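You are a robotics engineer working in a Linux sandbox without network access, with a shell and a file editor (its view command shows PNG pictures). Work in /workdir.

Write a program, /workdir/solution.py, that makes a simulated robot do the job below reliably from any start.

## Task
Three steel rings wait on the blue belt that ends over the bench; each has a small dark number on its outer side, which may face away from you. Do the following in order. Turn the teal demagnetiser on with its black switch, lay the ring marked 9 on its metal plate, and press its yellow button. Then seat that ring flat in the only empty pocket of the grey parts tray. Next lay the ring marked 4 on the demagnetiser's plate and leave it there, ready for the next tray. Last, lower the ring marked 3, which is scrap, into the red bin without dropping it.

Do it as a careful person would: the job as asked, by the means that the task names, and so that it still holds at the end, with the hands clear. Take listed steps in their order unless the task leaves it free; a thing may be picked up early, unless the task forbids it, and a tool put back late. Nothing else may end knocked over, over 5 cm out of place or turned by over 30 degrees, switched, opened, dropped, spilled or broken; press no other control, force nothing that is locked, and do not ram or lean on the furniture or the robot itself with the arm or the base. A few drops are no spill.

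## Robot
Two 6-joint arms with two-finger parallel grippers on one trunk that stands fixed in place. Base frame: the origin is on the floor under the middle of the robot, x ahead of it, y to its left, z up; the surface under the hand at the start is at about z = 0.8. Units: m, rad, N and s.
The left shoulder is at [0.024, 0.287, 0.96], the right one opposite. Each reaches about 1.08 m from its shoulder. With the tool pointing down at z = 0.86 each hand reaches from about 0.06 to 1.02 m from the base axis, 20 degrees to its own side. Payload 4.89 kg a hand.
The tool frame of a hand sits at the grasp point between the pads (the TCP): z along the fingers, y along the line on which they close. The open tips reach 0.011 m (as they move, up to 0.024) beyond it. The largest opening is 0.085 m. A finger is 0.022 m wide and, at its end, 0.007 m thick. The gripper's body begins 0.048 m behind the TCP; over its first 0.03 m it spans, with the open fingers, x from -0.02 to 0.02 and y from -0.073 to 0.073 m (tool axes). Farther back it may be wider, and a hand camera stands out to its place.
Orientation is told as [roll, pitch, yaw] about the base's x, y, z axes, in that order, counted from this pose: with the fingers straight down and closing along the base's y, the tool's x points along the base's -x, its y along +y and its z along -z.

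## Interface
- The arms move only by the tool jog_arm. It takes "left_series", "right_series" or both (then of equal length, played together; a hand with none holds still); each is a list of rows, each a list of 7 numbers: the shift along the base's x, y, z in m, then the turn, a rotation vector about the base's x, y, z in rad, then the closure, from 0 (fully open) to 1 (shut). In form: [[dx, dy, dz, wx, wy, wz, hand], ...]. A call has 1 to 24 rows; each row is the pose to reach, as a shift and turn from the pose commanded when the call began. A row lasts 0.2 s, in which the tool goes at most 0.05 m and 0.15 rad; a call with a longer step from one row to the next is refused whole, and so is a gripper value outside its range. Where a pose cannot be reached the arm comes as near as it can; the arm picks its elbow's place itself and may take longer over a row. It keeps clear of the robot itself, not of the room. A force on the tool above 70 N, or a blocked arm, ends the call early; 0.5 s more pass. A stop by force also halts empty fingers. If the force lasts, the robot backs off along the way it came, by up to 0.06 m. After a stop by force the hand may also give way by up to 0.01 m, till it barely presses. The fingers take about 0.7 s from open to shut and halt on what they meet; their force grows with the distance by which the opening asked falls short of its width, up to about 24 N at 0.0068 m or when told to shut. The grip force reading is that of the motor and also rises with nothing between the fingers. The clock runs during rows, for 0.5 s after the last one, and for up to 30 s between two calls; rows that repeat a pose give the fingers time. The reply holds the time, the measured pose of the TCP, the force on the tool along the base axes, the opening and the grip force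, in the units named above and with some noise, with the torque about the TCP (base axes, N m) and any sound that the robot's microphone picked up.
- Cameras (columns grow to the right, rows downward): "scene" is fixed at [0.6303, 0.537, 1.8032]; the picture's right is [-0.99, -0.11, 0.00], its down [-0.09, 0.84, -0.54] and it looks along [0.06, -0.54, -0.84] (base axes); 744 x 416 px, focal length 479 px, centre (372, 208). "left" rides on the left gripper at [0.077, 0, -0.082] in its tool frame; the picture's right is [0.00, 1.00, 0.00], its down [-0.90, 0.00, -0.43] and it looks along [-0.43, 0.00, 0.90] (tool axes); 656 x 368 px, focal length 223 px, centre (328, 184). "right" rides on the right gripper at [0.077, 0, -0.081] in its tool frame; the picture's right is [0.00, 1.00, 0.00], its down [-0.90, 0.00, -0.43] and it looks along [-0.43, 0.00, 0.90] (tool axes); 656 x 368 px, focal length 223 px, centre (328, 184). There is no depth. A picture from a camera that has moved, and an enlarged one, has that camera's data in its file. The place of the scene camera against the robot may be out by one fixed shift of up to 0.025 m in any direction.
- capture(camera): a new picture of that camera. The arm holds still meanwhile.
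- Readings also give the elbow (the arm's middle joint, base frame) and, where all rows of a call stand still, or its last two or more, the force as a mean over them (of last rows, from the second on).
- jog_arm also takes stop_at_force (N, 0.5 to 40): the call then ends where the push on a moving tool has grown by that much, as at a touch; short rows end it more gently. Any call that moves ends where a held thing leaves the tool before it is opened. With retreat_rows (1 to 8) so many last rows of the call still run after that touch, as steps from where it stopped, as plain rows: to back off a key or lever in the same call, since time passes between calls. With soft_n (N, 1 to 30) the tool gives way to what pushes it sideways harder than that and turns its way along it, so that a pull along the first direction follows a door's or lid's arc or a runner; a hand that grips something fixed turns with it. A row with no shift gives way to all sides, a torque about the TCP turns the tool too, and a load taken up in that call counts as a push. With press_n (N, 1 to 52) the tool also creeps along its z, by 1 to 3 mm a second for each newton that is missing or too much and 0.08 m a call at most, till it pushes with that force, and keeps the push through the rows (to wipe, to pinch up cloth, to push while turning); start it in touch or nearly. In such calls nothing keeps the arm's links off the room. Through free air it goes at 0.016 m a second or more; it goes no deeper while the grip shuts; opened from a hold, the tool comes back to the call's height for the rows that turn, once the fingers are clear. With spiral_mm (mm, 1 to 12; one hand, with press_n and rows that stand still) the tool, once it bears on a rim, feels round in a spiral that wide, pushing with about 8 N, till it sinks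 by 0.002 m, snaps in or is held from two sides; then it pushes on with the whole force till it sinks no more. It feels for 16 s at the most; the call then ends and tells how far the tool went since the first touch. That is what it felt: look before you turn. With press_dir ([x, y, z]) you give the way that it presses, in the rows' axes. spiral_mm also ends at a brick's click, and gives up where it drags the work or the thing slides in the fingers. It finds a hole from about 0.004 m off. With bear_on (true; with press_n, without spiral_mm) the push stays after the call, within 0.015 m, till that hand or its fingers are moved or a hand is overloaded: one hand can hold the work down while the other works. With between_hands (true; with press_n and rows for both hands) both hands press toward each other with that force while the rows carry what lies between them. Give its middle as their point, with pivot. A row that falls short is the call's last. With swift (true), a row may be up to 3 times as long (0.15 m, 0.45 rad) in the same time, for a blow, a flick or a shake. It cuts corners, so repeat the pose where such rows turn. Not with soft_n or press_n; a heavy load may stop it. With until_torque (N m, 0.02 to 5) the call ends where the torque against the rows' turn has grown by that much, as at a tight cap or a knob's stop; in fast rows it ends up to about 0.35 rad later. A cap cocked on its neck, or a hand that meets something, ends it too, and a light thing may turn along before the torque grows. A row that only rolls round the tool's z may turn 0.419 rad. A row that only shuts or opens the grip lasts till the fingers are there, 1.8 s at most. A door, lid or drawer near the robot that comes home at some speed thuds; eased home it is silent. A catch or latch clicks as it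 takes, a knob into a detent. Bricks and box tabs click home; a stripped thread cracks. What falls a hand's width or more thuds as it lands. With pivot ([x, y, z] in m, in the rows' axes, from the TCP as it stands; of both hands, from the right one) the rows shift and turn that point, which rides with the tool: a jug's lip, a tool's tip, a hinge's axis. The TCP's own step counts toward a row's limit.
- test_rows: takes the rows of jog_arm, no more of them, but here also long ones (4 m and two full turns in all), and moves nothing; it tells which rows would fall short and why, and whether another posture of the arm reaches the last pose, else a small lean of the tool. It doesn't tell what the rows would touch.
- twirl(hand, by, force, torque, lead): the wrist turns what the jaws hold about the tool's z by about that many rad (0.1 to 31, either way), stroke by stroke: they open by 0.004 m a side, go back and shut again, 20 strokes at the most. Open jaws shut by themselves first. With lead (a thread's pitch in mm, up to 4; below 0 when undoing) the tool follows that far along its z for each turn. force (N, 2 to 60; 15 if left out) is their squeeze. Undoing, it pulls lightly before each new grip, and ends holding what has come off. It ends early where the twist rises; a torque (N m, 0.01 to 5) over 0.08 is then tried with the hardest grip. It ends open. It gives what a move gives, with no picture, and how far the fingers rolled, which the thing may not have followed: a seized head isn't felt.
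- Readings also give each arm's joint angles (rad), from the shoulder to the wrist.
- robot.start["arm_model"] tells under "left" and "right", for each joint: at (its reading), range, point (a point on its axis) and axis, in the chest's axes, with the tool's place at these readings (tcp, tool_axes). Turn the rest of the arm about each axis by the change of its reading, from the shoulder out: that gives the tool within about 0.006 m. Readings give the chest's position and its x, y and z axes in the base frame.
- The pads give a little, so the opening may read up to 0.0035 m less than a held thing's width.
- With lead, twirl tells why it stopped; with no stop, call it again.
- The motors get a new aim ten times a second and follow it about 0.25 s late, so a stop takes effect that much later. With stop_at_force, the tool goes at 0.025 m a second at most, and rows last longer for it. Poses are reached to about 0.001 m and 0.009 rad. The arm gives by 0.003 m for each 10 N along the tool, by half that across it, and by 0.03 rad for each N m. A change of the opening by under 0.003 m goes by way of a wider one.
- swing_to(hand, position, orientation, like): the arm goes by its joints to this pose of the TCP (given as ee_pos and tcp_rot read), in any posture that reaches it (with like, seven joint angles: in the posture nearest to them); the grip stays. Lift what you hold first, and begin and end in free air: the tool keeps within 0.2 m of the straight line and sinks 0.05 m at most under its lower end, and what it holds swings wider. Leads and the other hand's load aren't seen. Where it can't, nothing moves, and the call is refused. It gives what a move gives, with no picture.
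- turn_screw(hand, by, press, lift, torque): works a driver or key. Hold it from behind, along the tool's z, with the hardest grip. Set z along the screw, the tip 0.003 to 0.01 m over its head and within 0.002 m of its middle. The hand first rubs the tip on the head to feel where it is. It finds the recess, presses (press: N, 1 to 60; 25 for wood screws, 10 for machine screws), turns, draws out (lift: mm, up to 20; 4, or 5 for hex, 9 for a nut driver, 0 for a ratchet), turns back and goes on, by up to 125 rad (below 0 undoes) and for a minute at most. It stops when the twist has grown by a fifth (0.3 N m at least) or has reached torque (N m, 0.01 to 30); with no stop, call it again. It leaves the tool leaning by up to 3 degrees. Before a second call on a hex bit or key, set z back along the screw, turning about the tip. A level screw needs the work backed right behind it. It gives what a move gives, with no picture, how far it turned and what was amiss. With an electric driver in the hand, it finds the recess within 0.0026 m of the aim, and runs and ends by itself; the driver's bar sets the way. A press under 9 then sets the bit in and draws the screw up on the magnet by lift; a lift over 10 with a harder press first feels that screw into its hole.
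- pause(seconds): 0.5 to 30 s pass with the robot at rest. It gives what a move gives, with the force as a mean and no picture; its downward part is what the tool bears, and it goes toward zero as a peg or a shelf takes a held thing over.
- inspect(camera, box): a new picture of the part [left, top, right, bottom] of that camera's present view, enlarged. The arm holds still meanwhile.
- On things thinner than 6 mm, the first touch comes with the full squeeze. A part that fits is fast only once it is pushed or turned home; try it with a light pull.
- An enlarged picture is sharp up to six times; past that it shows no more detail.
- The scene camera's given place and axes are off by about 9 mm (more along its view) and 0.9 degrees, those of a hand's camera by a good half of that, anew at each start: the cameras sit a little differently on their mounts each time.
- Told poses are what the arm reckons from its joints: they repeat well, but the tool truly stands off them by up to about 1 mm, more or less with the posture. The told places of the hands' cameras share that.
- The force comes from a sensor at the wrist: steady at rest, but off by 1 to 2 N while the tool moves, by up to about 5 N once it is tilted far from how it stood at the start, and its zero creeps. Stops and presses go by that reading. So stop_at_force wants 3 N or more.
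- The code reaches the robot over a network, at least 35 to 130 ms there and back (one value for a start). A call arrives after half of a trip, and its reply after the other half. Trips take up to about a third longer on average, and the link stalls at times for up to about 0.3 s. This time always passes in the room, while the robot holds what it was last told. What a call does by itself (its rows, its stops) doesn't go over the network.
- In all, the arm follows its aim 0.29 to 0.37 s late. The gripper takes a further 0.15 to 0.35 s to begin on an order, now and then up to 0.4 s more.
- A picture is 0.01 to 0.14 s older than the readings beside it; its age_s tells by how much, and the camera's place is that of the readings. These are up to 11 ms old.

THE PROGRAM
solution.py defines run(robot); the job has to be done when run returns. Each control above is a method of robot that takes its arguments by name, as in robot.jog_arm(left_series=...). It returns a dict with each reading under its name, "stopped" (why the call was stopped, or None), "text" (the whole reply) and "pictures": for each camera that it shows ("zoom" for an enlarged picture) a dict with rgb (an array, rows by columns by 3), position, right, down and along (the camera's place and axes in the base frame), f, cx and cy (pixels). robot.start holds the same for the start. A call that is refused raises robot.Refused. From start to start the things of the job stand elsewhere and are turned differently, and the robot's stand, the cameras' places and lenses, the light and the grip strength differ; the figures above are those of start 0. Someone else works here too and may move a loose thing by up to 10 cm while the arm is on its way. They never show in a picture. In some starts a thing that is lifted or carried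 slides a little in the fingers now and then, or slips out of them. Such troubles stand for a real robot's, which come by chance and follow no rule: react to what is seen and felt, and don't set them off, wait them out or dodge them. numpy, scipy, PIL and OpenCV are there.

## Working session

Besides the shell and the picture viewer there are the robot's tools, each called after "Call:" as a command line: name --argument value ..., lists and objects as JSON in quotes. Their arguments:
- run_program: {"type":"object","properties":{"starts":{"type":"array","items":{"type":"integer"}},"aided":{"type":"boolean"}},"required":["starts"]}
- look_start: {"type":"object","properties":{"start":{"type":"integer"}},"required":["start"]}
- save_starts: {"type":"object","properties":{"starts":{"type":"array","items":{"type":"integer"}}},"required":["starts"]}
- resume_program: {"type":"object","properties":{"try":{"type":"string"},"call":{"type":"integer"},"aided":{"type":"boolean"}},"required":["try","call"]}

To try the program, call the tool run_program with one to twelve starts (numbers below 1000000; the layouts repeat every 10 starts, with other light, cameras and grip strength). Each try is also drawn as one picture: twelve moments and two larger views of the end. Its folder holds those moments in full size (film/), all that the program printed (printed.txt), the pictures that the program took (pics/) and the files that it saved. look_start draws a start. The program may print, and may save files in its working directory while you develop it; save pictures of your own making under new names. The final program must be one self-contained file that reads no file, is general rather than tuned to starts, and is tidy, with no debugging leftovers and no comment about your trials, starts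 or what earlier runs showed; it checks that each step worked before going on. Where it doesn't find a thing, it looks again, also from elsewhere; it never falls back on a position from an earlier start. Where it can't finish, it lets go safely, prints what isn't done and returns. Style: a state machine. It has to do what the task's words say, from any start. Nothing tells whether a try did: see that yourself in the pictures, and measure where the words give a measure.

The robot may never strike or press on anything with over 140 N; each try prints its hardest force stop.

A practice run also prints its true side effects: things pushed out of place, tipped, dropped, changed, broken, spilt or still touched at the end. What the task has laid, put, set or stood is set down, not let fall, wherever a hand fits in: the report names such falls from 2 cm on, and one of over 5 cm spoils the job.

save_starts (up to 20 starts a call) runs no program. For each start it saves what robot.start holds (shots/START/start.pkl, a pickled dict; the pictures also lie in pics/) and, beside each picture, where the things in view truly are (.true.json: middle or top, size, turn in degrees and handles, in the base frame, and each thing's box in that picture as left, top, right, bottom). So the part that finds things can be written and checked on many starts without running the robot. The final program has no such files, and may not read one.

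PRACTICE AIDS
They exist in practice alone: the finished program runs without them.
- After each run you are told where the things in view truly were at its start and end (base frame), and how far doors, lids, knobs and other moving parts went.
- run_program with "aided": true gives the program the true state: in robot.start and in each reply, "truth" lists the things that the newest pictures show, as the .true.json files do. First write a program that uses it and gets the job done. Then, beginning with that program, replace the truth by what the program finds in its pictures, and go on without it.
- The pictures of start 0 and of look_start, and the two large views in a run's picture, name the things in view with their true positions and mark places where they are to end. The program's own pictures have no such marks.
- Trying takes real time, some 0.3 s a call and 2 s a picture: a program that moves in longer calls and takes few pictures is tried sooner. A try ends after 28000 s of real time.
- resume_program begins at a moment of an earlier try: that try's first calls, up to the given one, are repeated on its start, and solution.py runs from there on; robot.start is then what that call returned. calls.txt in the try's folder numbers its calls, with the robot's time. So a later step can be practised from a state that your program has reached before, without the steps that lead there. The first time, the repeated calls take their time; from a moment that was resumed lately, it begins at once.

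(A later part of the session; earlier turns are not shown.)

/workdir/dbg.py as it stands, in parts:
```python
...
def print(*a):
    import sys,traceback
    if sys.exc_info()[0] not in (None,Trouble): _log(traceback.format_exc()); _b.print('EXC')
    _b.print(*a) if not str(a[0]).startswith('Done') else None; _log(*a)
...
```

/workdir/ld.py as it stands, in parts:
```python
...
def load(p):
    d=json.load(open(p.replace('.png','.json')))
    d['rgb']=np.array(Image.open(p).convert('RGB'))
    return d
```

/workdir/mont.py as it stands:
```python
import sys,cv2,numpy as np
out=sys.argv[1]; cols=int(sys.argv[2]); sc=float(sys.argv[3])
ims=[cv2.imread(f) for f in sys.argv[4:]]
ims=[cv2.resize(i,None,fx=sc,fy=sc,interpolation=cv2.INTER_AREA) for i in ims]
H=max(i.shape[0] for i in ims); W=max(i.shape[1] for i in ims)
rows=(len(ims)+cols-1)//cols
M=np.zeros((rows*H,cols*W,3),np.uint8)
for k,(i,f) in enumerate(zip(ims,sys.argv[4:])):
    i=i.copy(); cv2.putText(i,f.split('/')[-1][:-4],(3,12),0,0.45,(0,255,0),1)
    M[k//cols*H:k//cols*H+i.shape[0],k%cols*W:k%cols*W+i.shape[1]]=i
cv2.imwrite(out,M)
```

View /workdir/runs/024_start134629/film.png

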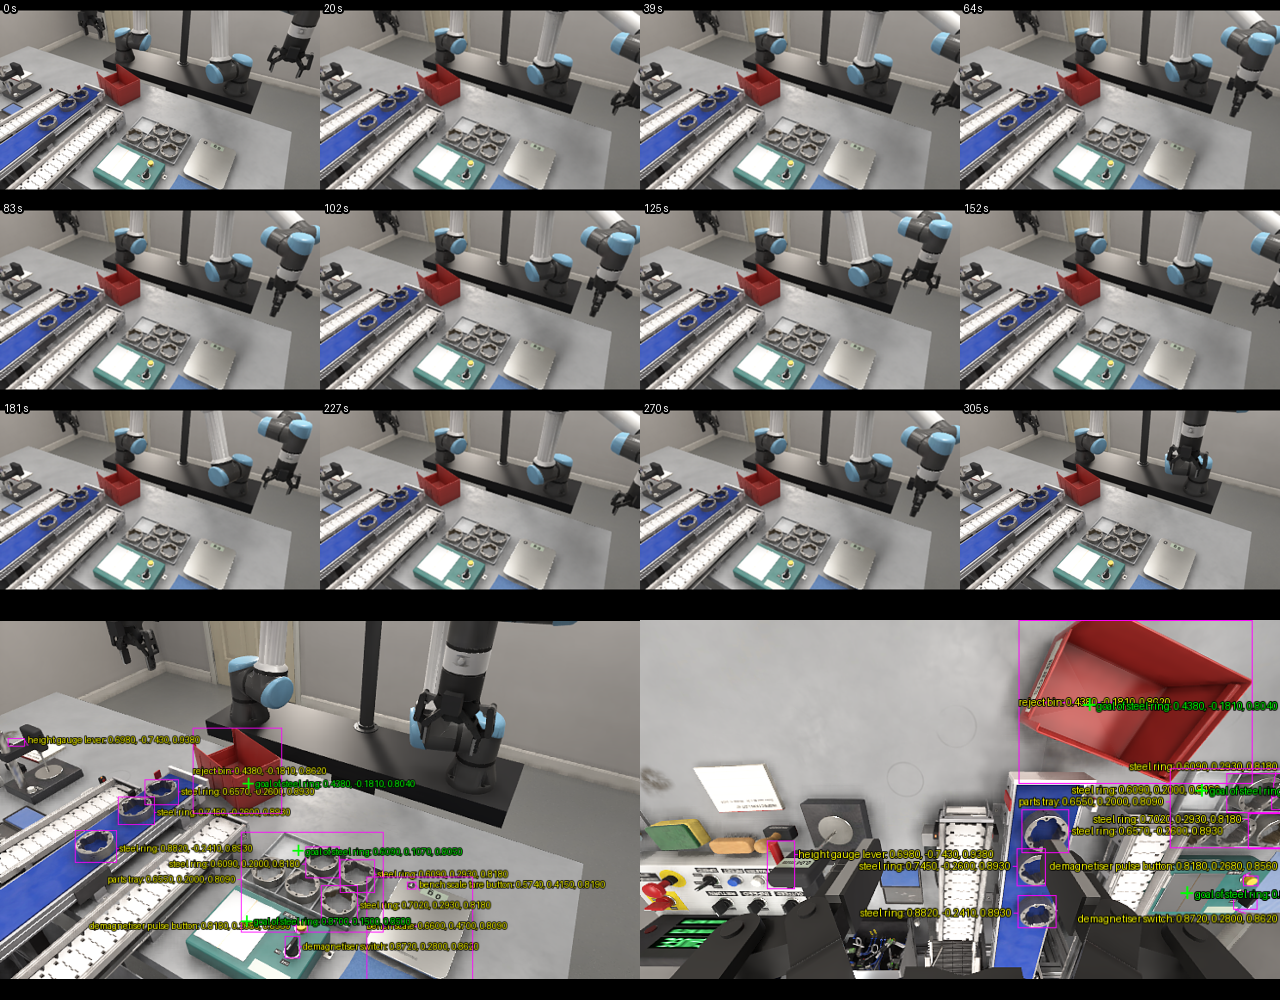

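```bash
cd /workdir && cat src/10_head.py src/20_view.py src/30_ring.py
```

```text
"""Demagnetise ring 9 and seat it in the tray, lay ring 4 on the plate, scrap ring 3.

A hand pose is [x, y, z, heading, lean]: heading is the way that the hand's camera side
faces, and lean tips the fingers that way about the (always level) closing line.
"""
import itertools
from dataclasses import dataclass, field

import cv2
import numpy as np
from scipy import ndimage, optimize, spatial
from scipy.spatial.transform import Rotation

rad = np.radians
UP = np.array([0.0, 0.0, 1.0])

# Nominal heights of the work place; the cameras and the touch refine them.
BENCH_Z = 0.80
BELT_Z = BENCH_Z + 0.080
POCKET_Z = BENCH_Z + 0.005
CASE_Z = BENCH_Z + 0.047
PLATE_Z = BENCH_Z + 0.050
CARRY_Z = BENCH_Z + 0.175

# Shapes of the things.
RING_R, RING_H = 0.040, 0.026
HOLE_R, HOLE_CIRCLE = 0.0022, 0.0341
HOLE_ANGLES = rad([-30.0, 30.0, 90.0, 150.0, 210.0])
HOLES = HOLE_CIRCLE * np.c_[np.cos(HOLE_ANGLES), np.sin(HOLE_ANGLES), np.zeros(5)]
POCKET_PITCH = 0.093
BIN_SIZE = np.array([0.235, 0.150, 0.125])

# The gripper.
MAX_OPENING = 0.085
SHUT_TIP_IN_TOOL = np.array([-0.011, 0.0, 0.024])
CAMERA_IN_TOOL = np.array([0.077, 0.0, -0.082])
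CAMERA_AXES_IN_TOOL = np.array([[0.0, -0.903, -0.429], [1.0, 0.0, 0.0], [0.0, -0.429, 0.903]])
MOUNT_SPREAD = np.array([0.005, 0.005, 0.012, *rad([0.5, 0.5, 0.5])])
UNCALIBRATED_ERROR = 0.042


class Trouble(Exception):
    """A step did not work out; it may be tried again."""


def turn(vector):
    return Rotation.from_rotvec(vector).as_matrix()


def unit(angle):
    return np.array([np.cos(angle), np.sin(angle), 0.0])


def bearing(vector):
    return float(np.arctan2(vector[1], vector[0]))


def wrap(angle, period=2 * np.pi):
    return (angle + period / 2) % period - period / 2


def gap(a, b):
    """Level distance between two places."""
    return float(np.hypot(a[0] - b[0], a[1] - b[1]))


def fit_similarity(model, seen):
    """The complex factor and shift that map the model's points best onto the seen ones."""
    centred = model - model.mean()
    factor = np.vdot(centred, seen) / np.vdot(centred, centred)
    return factor, seen.mean() - factor * model.mean()


def make_pose(place, heading, lean=0.0):
    return np.array([place[0], place[1], place[2], heading, lean], float)


def raised(pose, z):
    return np.array([pose[0], pose[1], z, pose[3], pose[4]])


def tool_axes(pose):
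    ahead, c, s = unit(pose[3]), np.cos(pose[4]), np.sin(pose[4])
    x, z = c * ahead + s * UP, s * ahead - c * UP
    return np.column_stack([x, np.cross(z, x), z])


# ---------------------------------------------------------------- pictures

@dataclass
class View:
    """A picture with its pinhole camera; the columns of axes are right, down and along."""
    rgb: np.ndarray
    position: np.ndarray
    axes: np.ndarray
    f: float
    centre: np.ndarray

    @classmethod
    def of(cls, picture):
        axes = np.column_stack([picture[k] for k in ("right", "down", "along")]).astype(float)
        u, _, vt = np.linalg.svd(axes)
        return cls(np.asarray(picture["rgb"], np.uint8), np.array(picture["position"], float), u @ vt,
                   float(picture["f"]), np.array([picture["cx"], picture["cy"]], float) - 0.5)

    def remounted(self, mount):
        """The same picture with the camera shifted and turned on its mount."""
        return View(self.rgb, self.position + self.axes @ mount[:3], self.axes @ turn(mount[3:]),
                    self.f, self.centre)

    @property
    def size(self):
        return np.array(self.rgb.shape[1::-1])

    def local(self, points):
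        return (np.asarray(points, float) - self.position) @ self.axes

    def project(self, points):
        local = self.local(points)
        return self.centre + self.f * local[..., :2] / np.maximum(local[..., 2:], 1e-3)

    def on_level(self, pixels, z):
        pixels = np.asarray(pixels, float)
        rays = np.concatenate([(pixels - self.centre) / self.f, np.ones_like(pixels[..., :1])], -1)
        rays = rays @ self.axes.T
        return self.position + rays * (z - self.position[2]) / np.minimum(rays[..., 2:], -1e-3)

    def shows(self, points, margin=0):
        pixels = self.project(points)
        return np.all((pixels >= margin) & (pixels <= self.size - 1 - margin), axis=-1)

    def grey(self):
        return self.rgb.astype(np.float32).mean(axis=2)

    def sample(self, image, points):
        """Values of an image of this view at a 2D array of points; zero outside the frame."""
        pixels = np.clip(self.project(points), -10, 5000).astype(np.float32)
        return cv2.remap(image, pixels[..., 0], pixels[..., 1], cv2.INTER_LINEAR)


class Plan:
    """A level grid on which pictures are redrawn as seen from straight above."""

    def __init__(self, low, high, z, step):
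        self.low, self.z, self.step = np.array(low[:2], float), z, step
        x, y = np.meshgrid(np.arange(low[0], high[0], step), np.arange(low[1], high[1], step))
        self.points = np.stack([x, y, np.full_like(x, z)], -1)

    @classmethod
    def around(cls, place, half, step):
        return cls(place[:2] - half, place[:2] + half, place[2], step)

    def place(self, cell):
        """The place of a (column, row) cell."""
        return np.append(self.low + np.asarray(cell, float) * self.step, self.z)


def disc(radius):
    size = 2 * int(round(radius)) + 1
    return cv2.getStructuringElement(cv2.MORPH_ELLIPSE, (size, size))


def hue_mask(rgb, low, high, saturation, value=30):
    """Pixels with a hue from low up to high degrees, once the picture's colour cast is taken out."""
    smooth = cv2.GaussianBlur(rgb.astype(np.float32), (0, 0), 0.7)
    some = smooth[::4, ::4].reshape(-1, 3)
    greys = some[(np.ptp(some, axis=1) < 0.22 * some.max(axis=1)) & (some.max(axis=1) > 70)]
    if len(greys) > 0.1 * len(some):
        smooth /= np.median(greys / greys.mean(axis=1, keepdims=True), axis=0)
    hue, strength, brightness = cv2.split(cv2.cvtColor(smooth, cv2.COLOR_RGB2HSV))
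    within = (hue - low) % 360 <= (high - low) % 360
    return (within & (strength >= saturation) & (brightness >= value)).astype(np.uint8)


def blobs(mask):
    """The connected parts of a mask as arrays of (column, row) cells, the largest first."""
    labels, _ = ndimage.label(mask)
    parts = []
    for number, window in enumerate(ndimage.find_objects(labels), 1):
        cells = np.argwhere(labels[window] == number)[:, ::-1] + (window[1].start, window[0].start)
        parts.append(cells.astype(np.float32))
    return sorted(parts, key=len, reverse=True)


# ---------------------------------------------------------------- rings

# Glare can wash out much of a ring's edge, so a faint outline will do where a ring is expected.
PLAIN_OUTLINE, FAINT_OUTLINE = 0.7, 0.35
LEVEL = np.eye(3)
TIPS = [turn(rad([a, b, 0])) for a, b in itertools.product(range(-42, 43, 7), repeat=2) if np.hypot(a, b) < 45]


@dataclass
class Sighting:
    """A ring's pose: the middle of its top face and its axes, z being that face's normal."""
    top: np.ndarray
    axes: np.ndarray

    @property
    def middle(self):
        return self.top - self.axes[:, 2] * RING_H / 2

    @property
    def yaw(self):
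        return bearing(self.axes[:, 0])

    @property
    def tilt(self):
        return float(np.arccos(np.clip(self.axes[2, 2], -1, 1)))

    def pitch(self, heading):
        """How far the face's normal is tipped toward this heading."""
        return float(np.arctan2(self.axes[:, 2] @ unit(heading), self.axes[2, 2]))

    def points(self, local):
        return self.top + local @ self.axes.T

    def wall(self, angles, depth, radius=RING_R):
        """Points at these angles round the ring, so far under its top face."""
        angles, depth, radius = np.broadcast_arrays(angles, depth, radius)
        return self.points(np.stack([radius * np.cos(angles), radius * np.sin(angles), -depth], -1))


def dark_spots(view, plan):
    """Places on the plan that look like the black holes in a ring's top face."""
    grey = view.grey()
    scale = view.f * plan.step / max(view.local(plan.points.mean(axis=(0, 1)))[2], 0.05)
    if scale > 1.5:
        grey = cv2.GaussianBlur(grey, (0, 0), 0.4 * scale)
    flat = cv2.GaussianBlur(view.sample(grey, plan.points), (0, 0), 0.0006 / plan.step)
    reach = 1.5 * HOLE_R / plan.step
    round_about = np.sort([np.roll(flat, (round(reach * np.sin(a)), round(reach * np.cos(a))), (0, 1))
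                           for a in np.arange(8) * np.pi / 4], axis=0)
    contrast = (round_about[1] - flat) / (round_about[1] + 12)
    contrast = cv2.GaussianBlur(np.maximum(contrast, 0), (0, 0), 0.0007 / plan.step)
    peaks = np.argwhere((contrast > 0.16) & (contrast == cv2.dilate(contrast, disc(0.004 / plan.step))))
    peaks = peaks[np.argsort(-contrast[tuple(peaks.T)])[:400]]
    return plan.points[tuple(peaks.T)]


def hole_patterns(view, spots, tips, least):
    """Rough ring poses, lying like one of the tips, of which at least so many holes fall on the spots.

    Yields each with the numbers of those holes and their pixels, the best pose first.
    """
    model, found = HOLES[:, 0] + 1j * HOLES[:, 1], {}
    for axes in tips:
        rays = (spots - view.position) @ axes
        depths = np.maximum(-rays[:, 2], 0.02)
        flat = (rays[:, 0] + 1j * rays[:, 1]) / depths
        tree = spatial.KDTree(np.c_[flat.real, flat.imag])
        spacing = np.abs(flat[:, None] - flat) * depths[:, None] / HOLE_CIRCLE
        first, second = np.nonzero((spacing > 0.8) & (spacing < 1.25))
        for k in (1,) if least == len(HOLES) else range(len(HOLES) - 1):
            twist = (flat[second] - flat[first]) / (model[k + 1] - model[k])
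            expected = flat[first, None] + twist[:, None] * (model - model[k])
            misses, nearest = tree.query(np.stack([expected.real, expected.imag], -1))
            misses = np.minimum(misses * depths[first, None], 0.008)
            nearest[misses > 0.0045] = -1
            for row in np.nonzero(np.sum(nearest >= 0, axis=1) >= least)[0]:
                key, score = tuple(nearest[row]), misses[row].sum()
                if key not in found or score < found[key][0]:
                    found[key] = score, axes, flat, nearest[row]
    for _, axes, flat, nearest in sorted(found.values(), key=lambda item: item[0]):
        which = np.nonzero(nearest >= 0)[0]
        twist, middle = fit_similarity(model[which], flat[nearest[which]])
        top = view.position + axes @ [middle.real, middle.imag, -1.0] / abs(twist)
        yield Sighting(top, axes @ turn(UP * np.angle(twist))), which, view.project(spots[nearest[which]])


def fit_holes(view, which, pixels, guess, stiffness):
    """The pose that puts these holes on these pixels; stiffness holds its tilt near the guess."""
    def pose(v):
        return Sighting(guess.top + v[:3], guess.axes @ turn(v[3:]))

    metres = view.local(guess.top)[2] / view.f

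    def misses(v):
        miss = (view.project(pose(v).points(HOLES[which])) - pixels).ravel() * metres
        return np.append(miss, stiffness * v[3:5]) * 1000

    fit = optimize.least_squares(misses, np.zeros(6), method="lm")
    return pose(fit.x), float(np.abs(fit.fun[:-2]).max()) / 1000


def centre_holes(view, grey, ring):
    """Which holes show plainly near where this pose has them, and their exact pixels."""
    span = np.linspace(-0.004, 0.004, 33)
    patch = np.stack([*np.meshgrid(span, span), np.zeros((33, 33))], -1)
    radius = np.linalg.norm(patch, axis=-1)
    which, pixels = [], []
    for k, hole in enumerate(HOLES):
        points = ring.points(hole + patch)
        if not view.shows(points[::32, ::32]).all():
            continue
        values = view.sample(grey, points)
        core = np.percentile(values[radius < 0.002], 20)
        rim = np.percentile(values[(radius > 0.0028) & (radius < 0.0038)], 35)
        if rim - core < 0.25 * (rim + 12):
            continue
        weight = np.clip((rim - values) / (rim - core) * 2.5 - 1.0, 0, 1) * (radius < 0.0034)
        if 0.4 < weight.sum() * (span[1] - span[0]) ** 2 / (np.pi * HOLE_R ** 2) < 1.5:
            which.append(k)
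            pixels.append(view.project(np.tensordot(weight, points, 2) / weight.sum()))
    return which, np.array(pixels)


def outline_share(view, grey, ring):
    """The share of the top face's outer edge that shows as an edge in the picture."""
    angles = np.linspace(0, 2 * np.pi, 72, endpoint=False)[:, None]
    points = ring.wall(angles, 0.0005, RING_R + np.linspace(-0.002, 0.002, 9))
    values = view.sample(grey, points)[view.shows(points).all(axis=1)]
    if len(values) < 36:
        return 0.0
    return float(np.mean(np.ptp(values, axis=1) > 0.12 * (values.max(axis=1) + 30)))


def roughness(view, grey, ring):
    """How much the shade varies from point to point round the top face, between its holes."""
    angles = rad(np.arange(0.0, 360.0, 3.0))
    points = ring.wall(angles[np.abs(wrap(angles[:, None] - HOLE_ANGLES)).min(axis=1) > rad(7)], 0.0, 0.0365)
    return float(np.abs(np.diff(np.log(view.sample(grey, points[view.shows(points)][None]) + 12))).mean())


def settle_ring(view, grey, rough, which, pixels, least_outline):
    """Sharpen a rough pose on the holes; None if no ring is there."""
    ring, miss = fit_holes(view, which, pixels, rough, 0.004)
    if miss > 0.002:
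        return None
    pixel = view.local(ring.top)[2] / view.f
    stiffness, allowed = 0.002 if pixel < 0.0005 else 0.02, 0.0003 + 0.4 * pixel
    for _ in range(3):
        which, pixels = centre_holes(view, grey, ring)
        if len(which) < 4:
            return None
        ring, miss = fit_holes(view, which, pixels, ring, stiffness)
    if len(which) == len(HOLES) and allowed < miss < allowed + 0.0008:
        # Light from below may shine through one hole and shift its dark part.
        fits = [fit_holes(view, np.delete(which, k), np.delete(pixels, k, 0), ring, stiffness) for k in which]
        ring, miss = min(fits, key=lambda fit: fit[1])
        allowed /= 2
    outline = outline_share(view, grey, ring)
    if miss > allowed or outline < least_outline or roughness(view, grey, ring) > 0.12:
        return None
    if len(which) == len(HOLES):
        return ring
    # Four holes fit more than one pose: it has to lie as supposed, with no hole where the ring has none.
    blank = view.sample(grey, ring.wall(rad([[-90.0, -98.0, -82.0]]), 0.0, HOLE_CIRCLE))[0]
    as_supposed = ring.axes[:, 2] @ rough.axes[:, 2] > np.cos(rad(12))
    return ring if as_supposed and outline >= PLAIN_OUTLINE and blank[0] > 0.5 * blank[1:].min() else None


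def find_rings(view, plan, likely=LEVEL, any_tip=False, least_outline=PLAIN_OUTLINE):
    """Yield the rings near the plan's level that lie about as is likely, then those tipped any way."""
    spots, grey, rings = dark_spots(view, plan), view.grey(), []
    if len(spots) < 4:
        return
    for tips, least in [([likely], 4), (TIPS if any_tip else [], 5)]:
        for rough, which, pixels in itertools.islice(hole_patterns(view, spots, tips, least), 80):
            if any(gap(*view.on_level(view.project([ring.top, rough.top]), plan.z)) < 0.03 for ring in rings):
                continue
            ring = settle_ring(view, grey, rough, which, pixels, least_outline)
            if ring is not None:
                rings.append(ring)
                yield ring


def merged(better, others):
    """The better sightings, and those of the others that are of further rings."""
    return better + [ring for ring in others if all(gap(ring.top, known.top) > 0.04 for known in better)]


def fit_mount(tracks):
    """A hand camera's error on its mount, from level rings that it saw from several poses.

    Each track lists (view, sighting) of one ring, both by the camera's told place.
    Gives the error and the typical misfit that remains.
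    """
    def misses(mount):
        out = []
        for track in tracks:
            tops = []
            for view, ring in track:
                true = view.remounted(mount)
                tops.append(true.position + true.axes @ view.local(ring.top))
                out.append((true.axes @ view.axes.T @ ring.axes[:, 2])[:2] / rad(1.0))
            out.append((tops - np.mean(tops, axis=0)).ravel() / 0.0004)
        return np.concatenate(out + [mount / MOUNT_SPREAD])

    fit = optimize.least_squares(misses, np.zeros(6), x_scale=0.005, loss="soft_l1")
    return fit.x, float(np.sqrt(np.mean(fit.fun[:-6] ** 2)))
```

```bash
cd /workdir && cat src/60_job.py | head -420
```

```text
# ---------------------------------------------------------------- the job

# Corners of the open gripper in the tool frame, from the fingertips back to the camera and the wrist.
GRIPPER_CORNERS = np.array([
    (x, side * y, z) for side in (-1, 1) for x, y, z in [
        (-0.011, 0.043, 0.012), (0.011, 0.043, 0.012), (0.0, 0.043, 0.012), (-0.011, 0.050, 0.012),
        (0.011, 0.050, 0.012), (-0.008, 0.056, 0.005), (0.008, 0.056, 0.005), (-0.011, 0.043, -0.010),
        (-0.011, 0.057, -0.010), (-0.012, 0.058, -0.025), (-0.018, 0.076, -0.033), (0.018, 0.076, -0.033),
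        (-0.02, 0.0, -0.048), (-0.018, 0.072, -0.090), (-0.055, 0.015, -0.085), (0.092, 0.016, -0.085),
        (0.104, 0.016, -0.109), (-0.04, 0.02, -0.15), (-0.045, 0.03, -0.22)]])
ALL_HEADINGS = rad(np.arange(0.0, 360.0, 5.0))
ALL_LEANS = rad([0, 10, 20, 30, 40, 45, 50, 53])
BIN_LEAN = rad(13)
BIN_SHIFT = 0.019
HOOK_LEAN, HOOK_END_LEAN = rad(57), rad(49)
HOOK_PULL = 0.08
HOVER = 0.055
CLEAR_Z = BENCH_Z + 0.125
SURE_DIGIT = 0.76


@dataclass(eq=False)
class Ring:
    """One of the three rings of the job."""
    seen: Sighting
    number: int = None
    likeness: dict = field(default_factory=lambda: dict.fromkeys(STROKES, 0.0))
    searched: np.ndarray = field(default_factory=lambda: np.zeros(len(SECTORS), bool))
    hindered: list = field(default_factory=list)
    lost: bool = False

    def __str__(self):
        return "an unread ring" if self.number is None else f"ring {self.number}"

    def grip(self, depth, heading, lean):
        """The pose that holds it so far under its top face, with this lean against its axis."""
        pitch = self.seen.pitch(heading) if self.seen.tilt > rad(3) else 0.0
        return make_pose(self.seen.top - depth * self.seen.axes[:, 2], heading, lean - pitch)


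@dataclass
class Seat:
    """Where a ring's foot is to rest, and how the hand may stand as it sets it there."""
    name: str
    foot: np.ndarray
    headings: np.ndarray
    leans: np.ndarray
    depth: float = 0.005
    shift: float = 0.0
    entry: float = 0.012
    reach: float = 0.02
    wrist_z: float = EASY_WRIST_Z
    recheck: callable = None

    def spot(self, heading):
        return self.foot + self.shift * unit(heading)

    def bears(self, ring):
        """Whether a sighted ring lies flat on this seat."""
        height = ring.top[2] - RING_H - self.foot[2]
        return gap(ring.top, self.foot) < self.reach and ring.tilt < rad(4) and abs(height) < 0.005


@dataclass
class Transfer:
    hand: Hand
    pick_heading: float
    lean: float
    seat: Seat
    seat_heading: float


class Job:
    """A state machine: each state does one step, checks it and names the next."""

    def __init__(self, robot):
        self.robot = robot
        self.left, self.right = Hand(robot, "left"), Hand(robot, "right")
        self.belt = self.demagnetiser = self.tray = self.bin = None
        self.rings = []
        self.holder = self.magnetic_figures = None
        self.undone = ["switch the demagnetiser on", "lay ring 9 on the plate", "press the yellow button",
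                       "seat ring 9 in the tray", "lay ring 4 on the plate", "lower ring 3 into the bin"]

    # ---- the states

    def run(self):
        state, failures = self.find_equipment, 0
        while state is not None:
            try:
                state, failures = state(), 0
            except Exception as trouble:
                failures += 1
                print(f"{state.__name__}: {trouble}")
                self.let_go()
                if failures >= 8:
                    break
        for hand in (self.left, self.right):
            self.attempt(self.park, hand)
        print("Not done: " + "; ".join(self.undone) if self.undone else "The job is done.")

    def find_equipment(self):
        self.use(self.left)
        self.locate_tray(self.left)
        if not self.left.calibrated:
            middle = np.mean([ring.top for ring in self.tray.rings], axis=0)
            self.calibrate(self.left, min(self.tray.rings, key=lambda ring: gap(ring.top, middle)), POCKET_Z)
            self.locate_tray(self.left)
        self.locate_demagnetiser()
        return self.switch_on

    def switch_on(self):
        self.use(self.left)
        pointing = self.read_switch()
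        if not self.is_on(pointing):
            self.turn_switch(pointing)
            if not self.is_on(self.read_switch()):
                raise Trouble("the switch does not point to ON")
        self.tick("switch the demagnetiser on")
        return self.find_belt_rings

    def find_belt_rings(self):
        self.use(self.right)
        self.locate_belt_rings()
        if not self.right.calibrated:
            self.calibrate(self.right, self.rings[0].seen, BELT_Z)
            self.locate_belt_rings()
        self.locate_bin(self.right)
        return self.read_numbers

    def read_numbers(self):
        self.use(self.right)
        for ring in self.rings:
            if ring.lost:
                self.search(ring)
        while not self.assign_numbers():
            pose = self.best_reading_pose()
            if pose is None:
                self.turn_unread_ring()
                raise Trouble("two numbers were out of sight, so a ring was turned round")
            self.right.travel(pose)
            self.read_from_here()
        return self.lay_first_ring

    def lay_first_ring(self):
        self.deliver(self.ring(9), self.plate_seat)
        self.tick("lay ring 9 on the plate")
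        return self.pulse

    def pulse(self):
        self.use(self.left)
        if not self.rests_on(self.ring(9), self.plate_seat(), self.left):
            return self.lay_first_ring
        figures = self.read_display()
        if self.magnetic_figures is None:
            self.magnetic_figures = figures
        self.press_button()
        figures = self.read_display()
        if not self.rests_on(self.ring(9), self.plate_seat(), self.left):
            return self.lay_first_ring
        if same_figures(self.magnetic_figures, figures):
            raise Trouble("the display shows the same field as before the press")
        self.tick("press the yellow button")
        return self.seat_first_ring

    def seat_first_ring(self):
        self.deliver(self.ring(9), self.pocket_seat)
        self.tick("seat ring 9 in the tray")
        return self.lay_second_ring

    def lay_second_ring(self):
        self.deliver(self.ring(4), self.plate_seat)
        self.tick("lay ring 4 on the plate")
        return self.scrap_third_ring

    def scrap_third_ring(self):
        self.use(self.right)
        self.locate_bin(self.right)
        self.deliver(self.ring(3), self.bin_seat)
        self.tick("lower ring 3 into the bin")
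        return self.check_all

    def check_all(self):
        self.use(self.left)
        if not self.rests_on(self.ring(4), self.plate_seat(), self.left):
            self.deliver(self.ring(4), self.plate_seat)
        return None

    def tick(self, step):
        if step in self.undone:
            self.undone.remove(step)
        print(f"Done: {step}.")

    def ring(self, number):
        return next(ring for ring in self.rings if ring.number == number)

    # ---- sharing the room, and stopping safely

    def park(self, hand):
        side = 1 if hand is self.left else -1
        home = make_pose((0.5, side * 0.42, BENCH_Z + 0.36), np.pi)
        if gap(hand.pose, home) > 0.02:
            hand.travel(home, 0.048)

    def use(self, hand):
        self.park(self.left if hand is self.right else self.right)

    def attempt(self, action, *arguments):
        try:
            action(*arguments)
        except Exception as trouble:
            print(f"{action.__name__}: {trouble}")

    def let_go(self):
        """After trouble: put down what is held, open both hands and lift them clear."""
        if self.holder is not None:
            self.attempt(self.put_aside, *self.holder)
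        for hand in (self.left, self.right):
            self.attempt(self.clear, hand)
        self.holder = None

    def clear(self, hand):
        """Lift a hand and open it; fingers that hold something open first."""
        if hand.closure > 0 and hand.read("opening") > 0.002:
            hand.set_opening(MAX_OPENING)
        if hand.pose[2] < CARRY_Z - 0.005:
            hand.line(raised(hand.pose, CARRY_Z), 0.02)
        if hand.closure > 0:
            hand.set_opening(MAX_OPENING)

    def put_aside(self, hand, ring):
        """Set a held ring down on the belt or where it was taken from, at the last by touch alone."""
        ring.lost = True
        origin = Seat("its old place", ring.seen.top - RING_H * UP, ALL_HEADINGS, ALL_LEANS, wrist_z=LEAST_WRIST_Z)
        over = hand.pose
        for seat in [*self.belt_seats(ring)[:2], origin]:
            options = self.drops(hand, ring, seat, hand.pose[4]) if self.grips_ring(hand) else []
            if options:
                over = make_pose(np.append(seat.foot[:2], CARRY_Z), min(options)[1], hand.pose[4])
                self.attempt(self.set_down, hand, ring, seat, over[3])
        if self.holder is not None:
            if hand.closure > 0 and hand.read("opening") > 0.004:
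                self.attempt(hand.travel, over, 0.03)
                hand.line(raised(hand.pose, BENCH_Z), 0.003, stop_at_force=4)
            ring.seen = Sighting(np.append(hand.pose[:2], BELT_Z), LEVEL)

    # ---- finding things

    def lookouts(self, hand, near):
        """Go through poses that look down on a place and then round about it, a picture at each."""
        outward = bearing(near[:2] - hand.chain.base[:2])
        spreads = [(0, 0), (0, 0), (-1, 0), (1, 0), (0, -1), (0, 1)]
        for k, (along, aside) in enumerate(spreads):
            target = near + 0.13 * (along * unit(0) + aside * unit(np.pi / 2))
            headings = (np.pi, np.pi / 2, outward + 0.5) if k != 1 else (np.pi / 2, outward + 0.5)
            for back, heading in itertools.product(np.arange(0.0, 0.35, 0.08), headings):
                place = target - back * unit(outward) + 0.01 * unit(heading)
                pose = make_pose((place[0], place[1], max(near[2] + 0.2, CARRY_Z + 0.04)), heading)
                if hand.can_go(pose):
                    hand.travel(pose, 0.048 if self.holder is None else 0.03)
                    yield hand.look()
                    break

    def rough_place(self, colour, z, least_area):
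        """Where the largest patch of a colour is, by any camera; the hands go looking if need be."""
        def views():
            yield View.of(self.robot.capture(camera="scene")["pictures"]["scene"])
            yield self.left.look()
            yield self.right.look()
            for hand in (self.right, self.left) if self.holder is None else ():
                self.use(hand)
                yield from self.lookouts(hand, np.array([0.55, 0.5 * hand.chain.base[1], BENCH_Z + 0.15]))

        for view in views():
            place = coloured_patch(view, colour, z, least_area)
            if place is not None:
                return place
        raise Trouble(f"nothing {colour.__name__} is to be seen")

    def locate_demagnetiser(self):
        near = self.rough_place(teal, CASE_Z, 0.008)
        self.use(self.left)
        for view in self.lookouts(self.left, near):
            self.demagnetiser = find_demagnetiser(view, near)
            if self.demagnetiser is not None:
                return
        raise Trouble("the demagnetiser's plate and controls were not made out")

    def rings_in(self, hand, view, near, any_tip=False):
        """The rings round a place in a picture, and in an enlarged one of that place."""
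        plan, close = Plan.around(near, 0.3, 0.0007), hand.zoom(near, 0.16)
        rings = list(find_rings(close, plan, LEVEL, any_tip)) if close is not None else []
        return merged(rings, find_rings(view, plan, LEVEL, any_tip))

    def locate_tray(self, hand):
        """The tray, known by its five rings; at first it is sought just ahead of the left hand's start."""
        places = [np.add(self.robot.start["left_ee_pos"], (0.07, 0.0, 0.0))]
        if self.tray is not None:
            places = [ring.top for ring in self.tray.rings] + [self.tray.pocket]
        slack = 0.015 if hand.calibrated else UNCALIBRATED_ERROR
        for _ in range(2):
            near, rings = np.append(np.mean(places, axis=0)[:2], POCKET_Z + RING_H), []
            for view in self.lookouts(hand, near):
                fresh = [ring for ring in self.rings_in(hand, view, near) if abs(ring.top[2] - near[2]) < slack]
                rings = merged(fresh, rings)
                tray = find_tray(rings[:9])
                if tray is not None:
                    self.tray = tray
                    return
            places = [ring.top for ring in rings] or places
        raise Trouble("no tray with one empty pocket was found")

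    def locate_belt_rings(self):
        hand = self.right
        if self.belt is None:
            near = np.array([0.65, 0.65 * hand.chain.base[1], BELT_Z + 0.08])
            views = itertools.chain([hand.look()], self.lookouts(hand, near))
            self.belt = next(filter(None, map(find_belt, views)), None)
            if self.belt is None:
                raise Trouble("the blue belt was not found")
        found = []
        for k, along in enumerate((0.28, 0.38, 0.12, 0.28)):
            pose = make_pose(self.belt.place(along, -0.03, 0.2), self.belt.heading + np.pi / 2)
            if not hand.can_go(pose):
                continue
            hand.travel(pose, 0.048)
            view = hand.look()
            if k == 0:
                self.belt = find_belt(view) or self.belt
            ends = np.array([self.belt.place(a, side) for a in (0.0, 0.85) for side in (-0.07, 0.07)])
            plan = Plan(ends.min(axis=0), ends.max(axis=0), BELT_Z + RING_H, 0.0007)
            tiles = [self.belt.place(along + d, 0, RING_H) for d in (-0.2, 0, 0.2, 0.35)] if k else []
            for picture in itertools.chain([view], filter(None, (hand.zoom(tile, 0.12) for tile in tiles))):
                found = merged(list(filter(self.belt.carries, find_rings(picture, plan))), found)
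                if len(found) >= 3:
                    found.sort(key=lambda ring: self.belt.local(ring.top)[0])
                    self.rings = [Ring(ring) for ring in found[:3]]
                    return
        raise Trouble(f"only {len(found)} rings were found on the belt")

    def hidden_pixels(self, hand, view):
        """The part of a hand's picture that its fingers and a held ring cover."""
        columns, rows = np.meshgrid(np.arange(view.size[0]), np.arange(view.size[1]))
        hidden = behind_fingers(view, np.stack([columns, rows], -1)).astype(np.uint8)
        if self.holder is not None:
            held = Sighting(hand.pose[:3] + 0.008 * UP, LEVEL)
            outline = view.project(held.wall(SECTORS[:, None], np.array([0.0, RING_H + 0.008]), RING_R + 0.006))
            cv2.fillConvexPoly(hidden, cv2.convexHull(outline.reshape(-1, 2).astype(np.int32)), 1)
        return hidden > 0

    def locate_bin(self, hand):
        for _ in range(2):
            near = self.bin.foot if self.bin is not None else self.rough_place(red, BENCH_Z + 0.07, 0.012)
            if self.holder is None:
                self.use(hand)
            for view in self.lookouts(hand, np.append(near[:2], BENCH_Z + BIN_SIZE[2])):
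                found = find_bin(view, near, self.hidden_pixels(hand, view))
                if found is not None and view.shows(found.panels()).mean() > 0.7:
                    self.bin = found
                    return
            self.bin = None
        raise Trouble("the red bin was not made out")

    def sight(self, hand, expected, within=0.02, half=0.055):
        """The ring near an expected pose, from an enlarged picture: (view, sighting), or None."""
        view = hand.zoom(expected.top, half)
        if view is not None:
            plan = Plan.around(expected.top, half + 0.01, 0.0007)
            for ring in find_rings(view, plan, expected.axes, True, FAINT_OUTLINE):
                if np.linalg.norm(ring.top - expected.top) < within:
                    return view, ring
        return None

    def calibrate(self, hand, ring, foot_z):
        """Learn how the camera sits on its mount, by looking at one ring from several sides."""
        hand.mount, track = np.zeros(6), []
        top = np.append(ring.top[:2], max(ring.top[2], foot_z + RING_H))
        azimuth = hand.chain.azimuth(top)
        for heading, height, lean in ((200, 0.15, 0), (200, 0.065, 0), (115, 0.065, 0), (30, 0.065, 0),
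                                      (30, 0.065, 30)):
            pose = make_pose(top + height * UP, azimuth + rad(heading), rad(lean))
            if track and hand.chain.follows([hand.pose, hand.chain.unwound(pose)], hand.joints):
                hand.move(pose, 0.048)
            elif hand.can_go(pose):
                hand.travel(pose, 0.048)
            last = track[-1][1] if track else ring
            track += filter(None, [self.sight(hand, Sighting(last.top, LEVEL), UNCALIBRATED_ERROR, 0.072)])
        mount, misfit = fit_mount([track]) if len(track) >= 4 else (None, np.inf)
        if misfit > 0.9:
            raise Trouble(f"the {hand.side} camera's views of a ring do not agree")
        hand.mount, hand.calibrated = mount, True

    def search(self, ring):
        """Find a ring that is not where it was: it is the nearest one that is no other known ring."""
        near = ring.seen.top
        level = np.append(near[:2], (BENCH_Z + BELT_Z) / 2 + RING_H)
        known = [other.seen for other in self.rings if other is not ring] + self.tray.rings
        for hand in sorted((self.left, self.right), key=lambda hand: gap(near, hand.chain.base)):
            self.use(hand)
            for view in self.lookouts(hand, near):
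                for seen in sorted(self.rings_in(hand, view, level, True), key=lambda s: gap(s.top, near)):
                    stranger = all(np.linalg.norm(seen.top - other.top) > 0.02 for other in known)
                    closer = self.sight(hand, seen, 0.03) if stranger else None
                    if closer is not None:
                        ring.seen, ring.lost = closer[1], False
                        if gap(ring.seen.top, near) > 0.005:
                            ring.hindered = []
                        return
        raise Trouble(f"{ring} was not found again")

    # ---- reading the numbers

    def assign_numbers(self):
        """Give the rings their numbers once two are read beyond doubt; the third follows."""
        read = {}
        for ring in self.rings:
            (second, _), (score, digit) = sorted((v, k) for k, v in ring.likeness.items())[-2:]
            ring.number = digit if score > SURE_DIGIT and score > second + 0.12 else None
            if ring.number is not None:
                read.setdefault(digit, []).append(ring)
```

```bash
cd /workdir && python3 - <<'E'
import json,glob,numpy as np
for f in sorted(glob.glob('runs/024_start134629/pics/*_left.json'))[:14]:
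    j=json.load(open(f)); print(f[-14:],np.round(j['position'],3))
print()
import re
P=[]
for d in sorted(glob.glob('runs/*_start*')):
    try: j=json.load(open(d+'/pics/000_left.json')); k=json.load(open(d+'/pics/000_right.json')); s=json.load(open(d+'/pics/000_scene.json'))
    except Exception: continue
    n=int(d.split('start')[1]); P.append((n%10,n,tuple(np.round(j['position'],3)),tuple(np.round(k['position'],3)),tuple(np.round(s['position'],2))))
for p in sorted(set(P)):
    if p[0] in (9,2): print(p[0],p[1],np.array(p[2]),np.array(p[3]),np.array(p[4]))
E
python3 mont.py v/f134.png 2 1 runs/024_start134629/pics/000_left.png runs/024_start134629/pics/000_scene.png runs/024_start134629/pics/003_left.png runs/024_start134629/pics/007_left.png runs/024_start134629/pics/017_left.png runs/024_start134629/pics/018_zoom.png
```

```text
/000_left.json [0.307 0.624 1.239]
/003_left.json [0.367 0.624 1.114]
/007_left.json [0.454 0.712 1.113]
/010_left.json [0.236 0.624 1.113]
/014_left.json [0.497 0.625 1.114]
/017_left.json [0.366 0.495 1.113]
/021_left.json [0.366 0.754 1.113]
/024_left.json [0.366 0.623 1.114]
/028_left.json [0.455 0.712 1.114]
/031_left.json [0.237 0.624 1.113]
/035_left.json [0.497 0.625 1.113]
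/038_left.json [0.366 0.494 1.113]
/042_left.json [0.366 0.755 1.113]
/045_left.json [0.367 0.624 1.114]

2 2 [0.431 0.238 1.22 ] [ 0.369 -0.159  1.318] [0.81 0.59 1.72]
2 12 [0.451 0.188 1.267] [ 0.434 -0.23   1.29 ] [ 1.21 -0.57  1.7 ]
2 22 [0.485 0.2   1.24 ] [ 0.358 -0.186  1.326] [1.37 0.42 1.53]
2 5322 [0.362 0.18  1.306] [ 0.43  -0.24   1.296] [1.38 0.36 1.55]
2 35172 [0.43  0.238 1.279] [ 0.448 -0.194  1.286] [ 1.26 -0.26  1.8 ]
2 245732 [0.377 0.137 1.273] [ 0.426 -0.248  1.253] [1.11 0.59 1.58]
2 337952 [0.46  0.158 1.224] [ 0.427 -0.246  1.319] [1.56 0.38 1.91]
2 542232 [0.436 0.225 1.249] [ 0.431 -0.238  1.223] [0.93 0.71 1.53]
9 9 [0.411 0.278 1.324] [ 0.48  -0.255  1.251] [1.25 0.14 1.56]
9 19 [0.487 0.197 1.233] [ 0.358 -0.191  1.323] [0.88 0.49 1.64]
9 29 [0.434 0.227 1.234] [ 0.295 -0.11   1.321] [1.16 0.06 1.66]
9 104569 [0.432 0.233 1.272] [ 0.426 -0.249  1.314] [0.85 0.42 1.69]
9 134629 [0.307 0.624 1.239] [ 0.427 -0.243  1.26 ] [1.28 0.57 1.6 ]
9 362099 [0.496 0.251 1.261] [ 0.356 -0.192  1.319] [1.14 0.12 1.67]
9 819909 [0.424 0.252 1.272] [ 0.435 -0.228  1.306] [ 0.85 -0.7   1.43]
```

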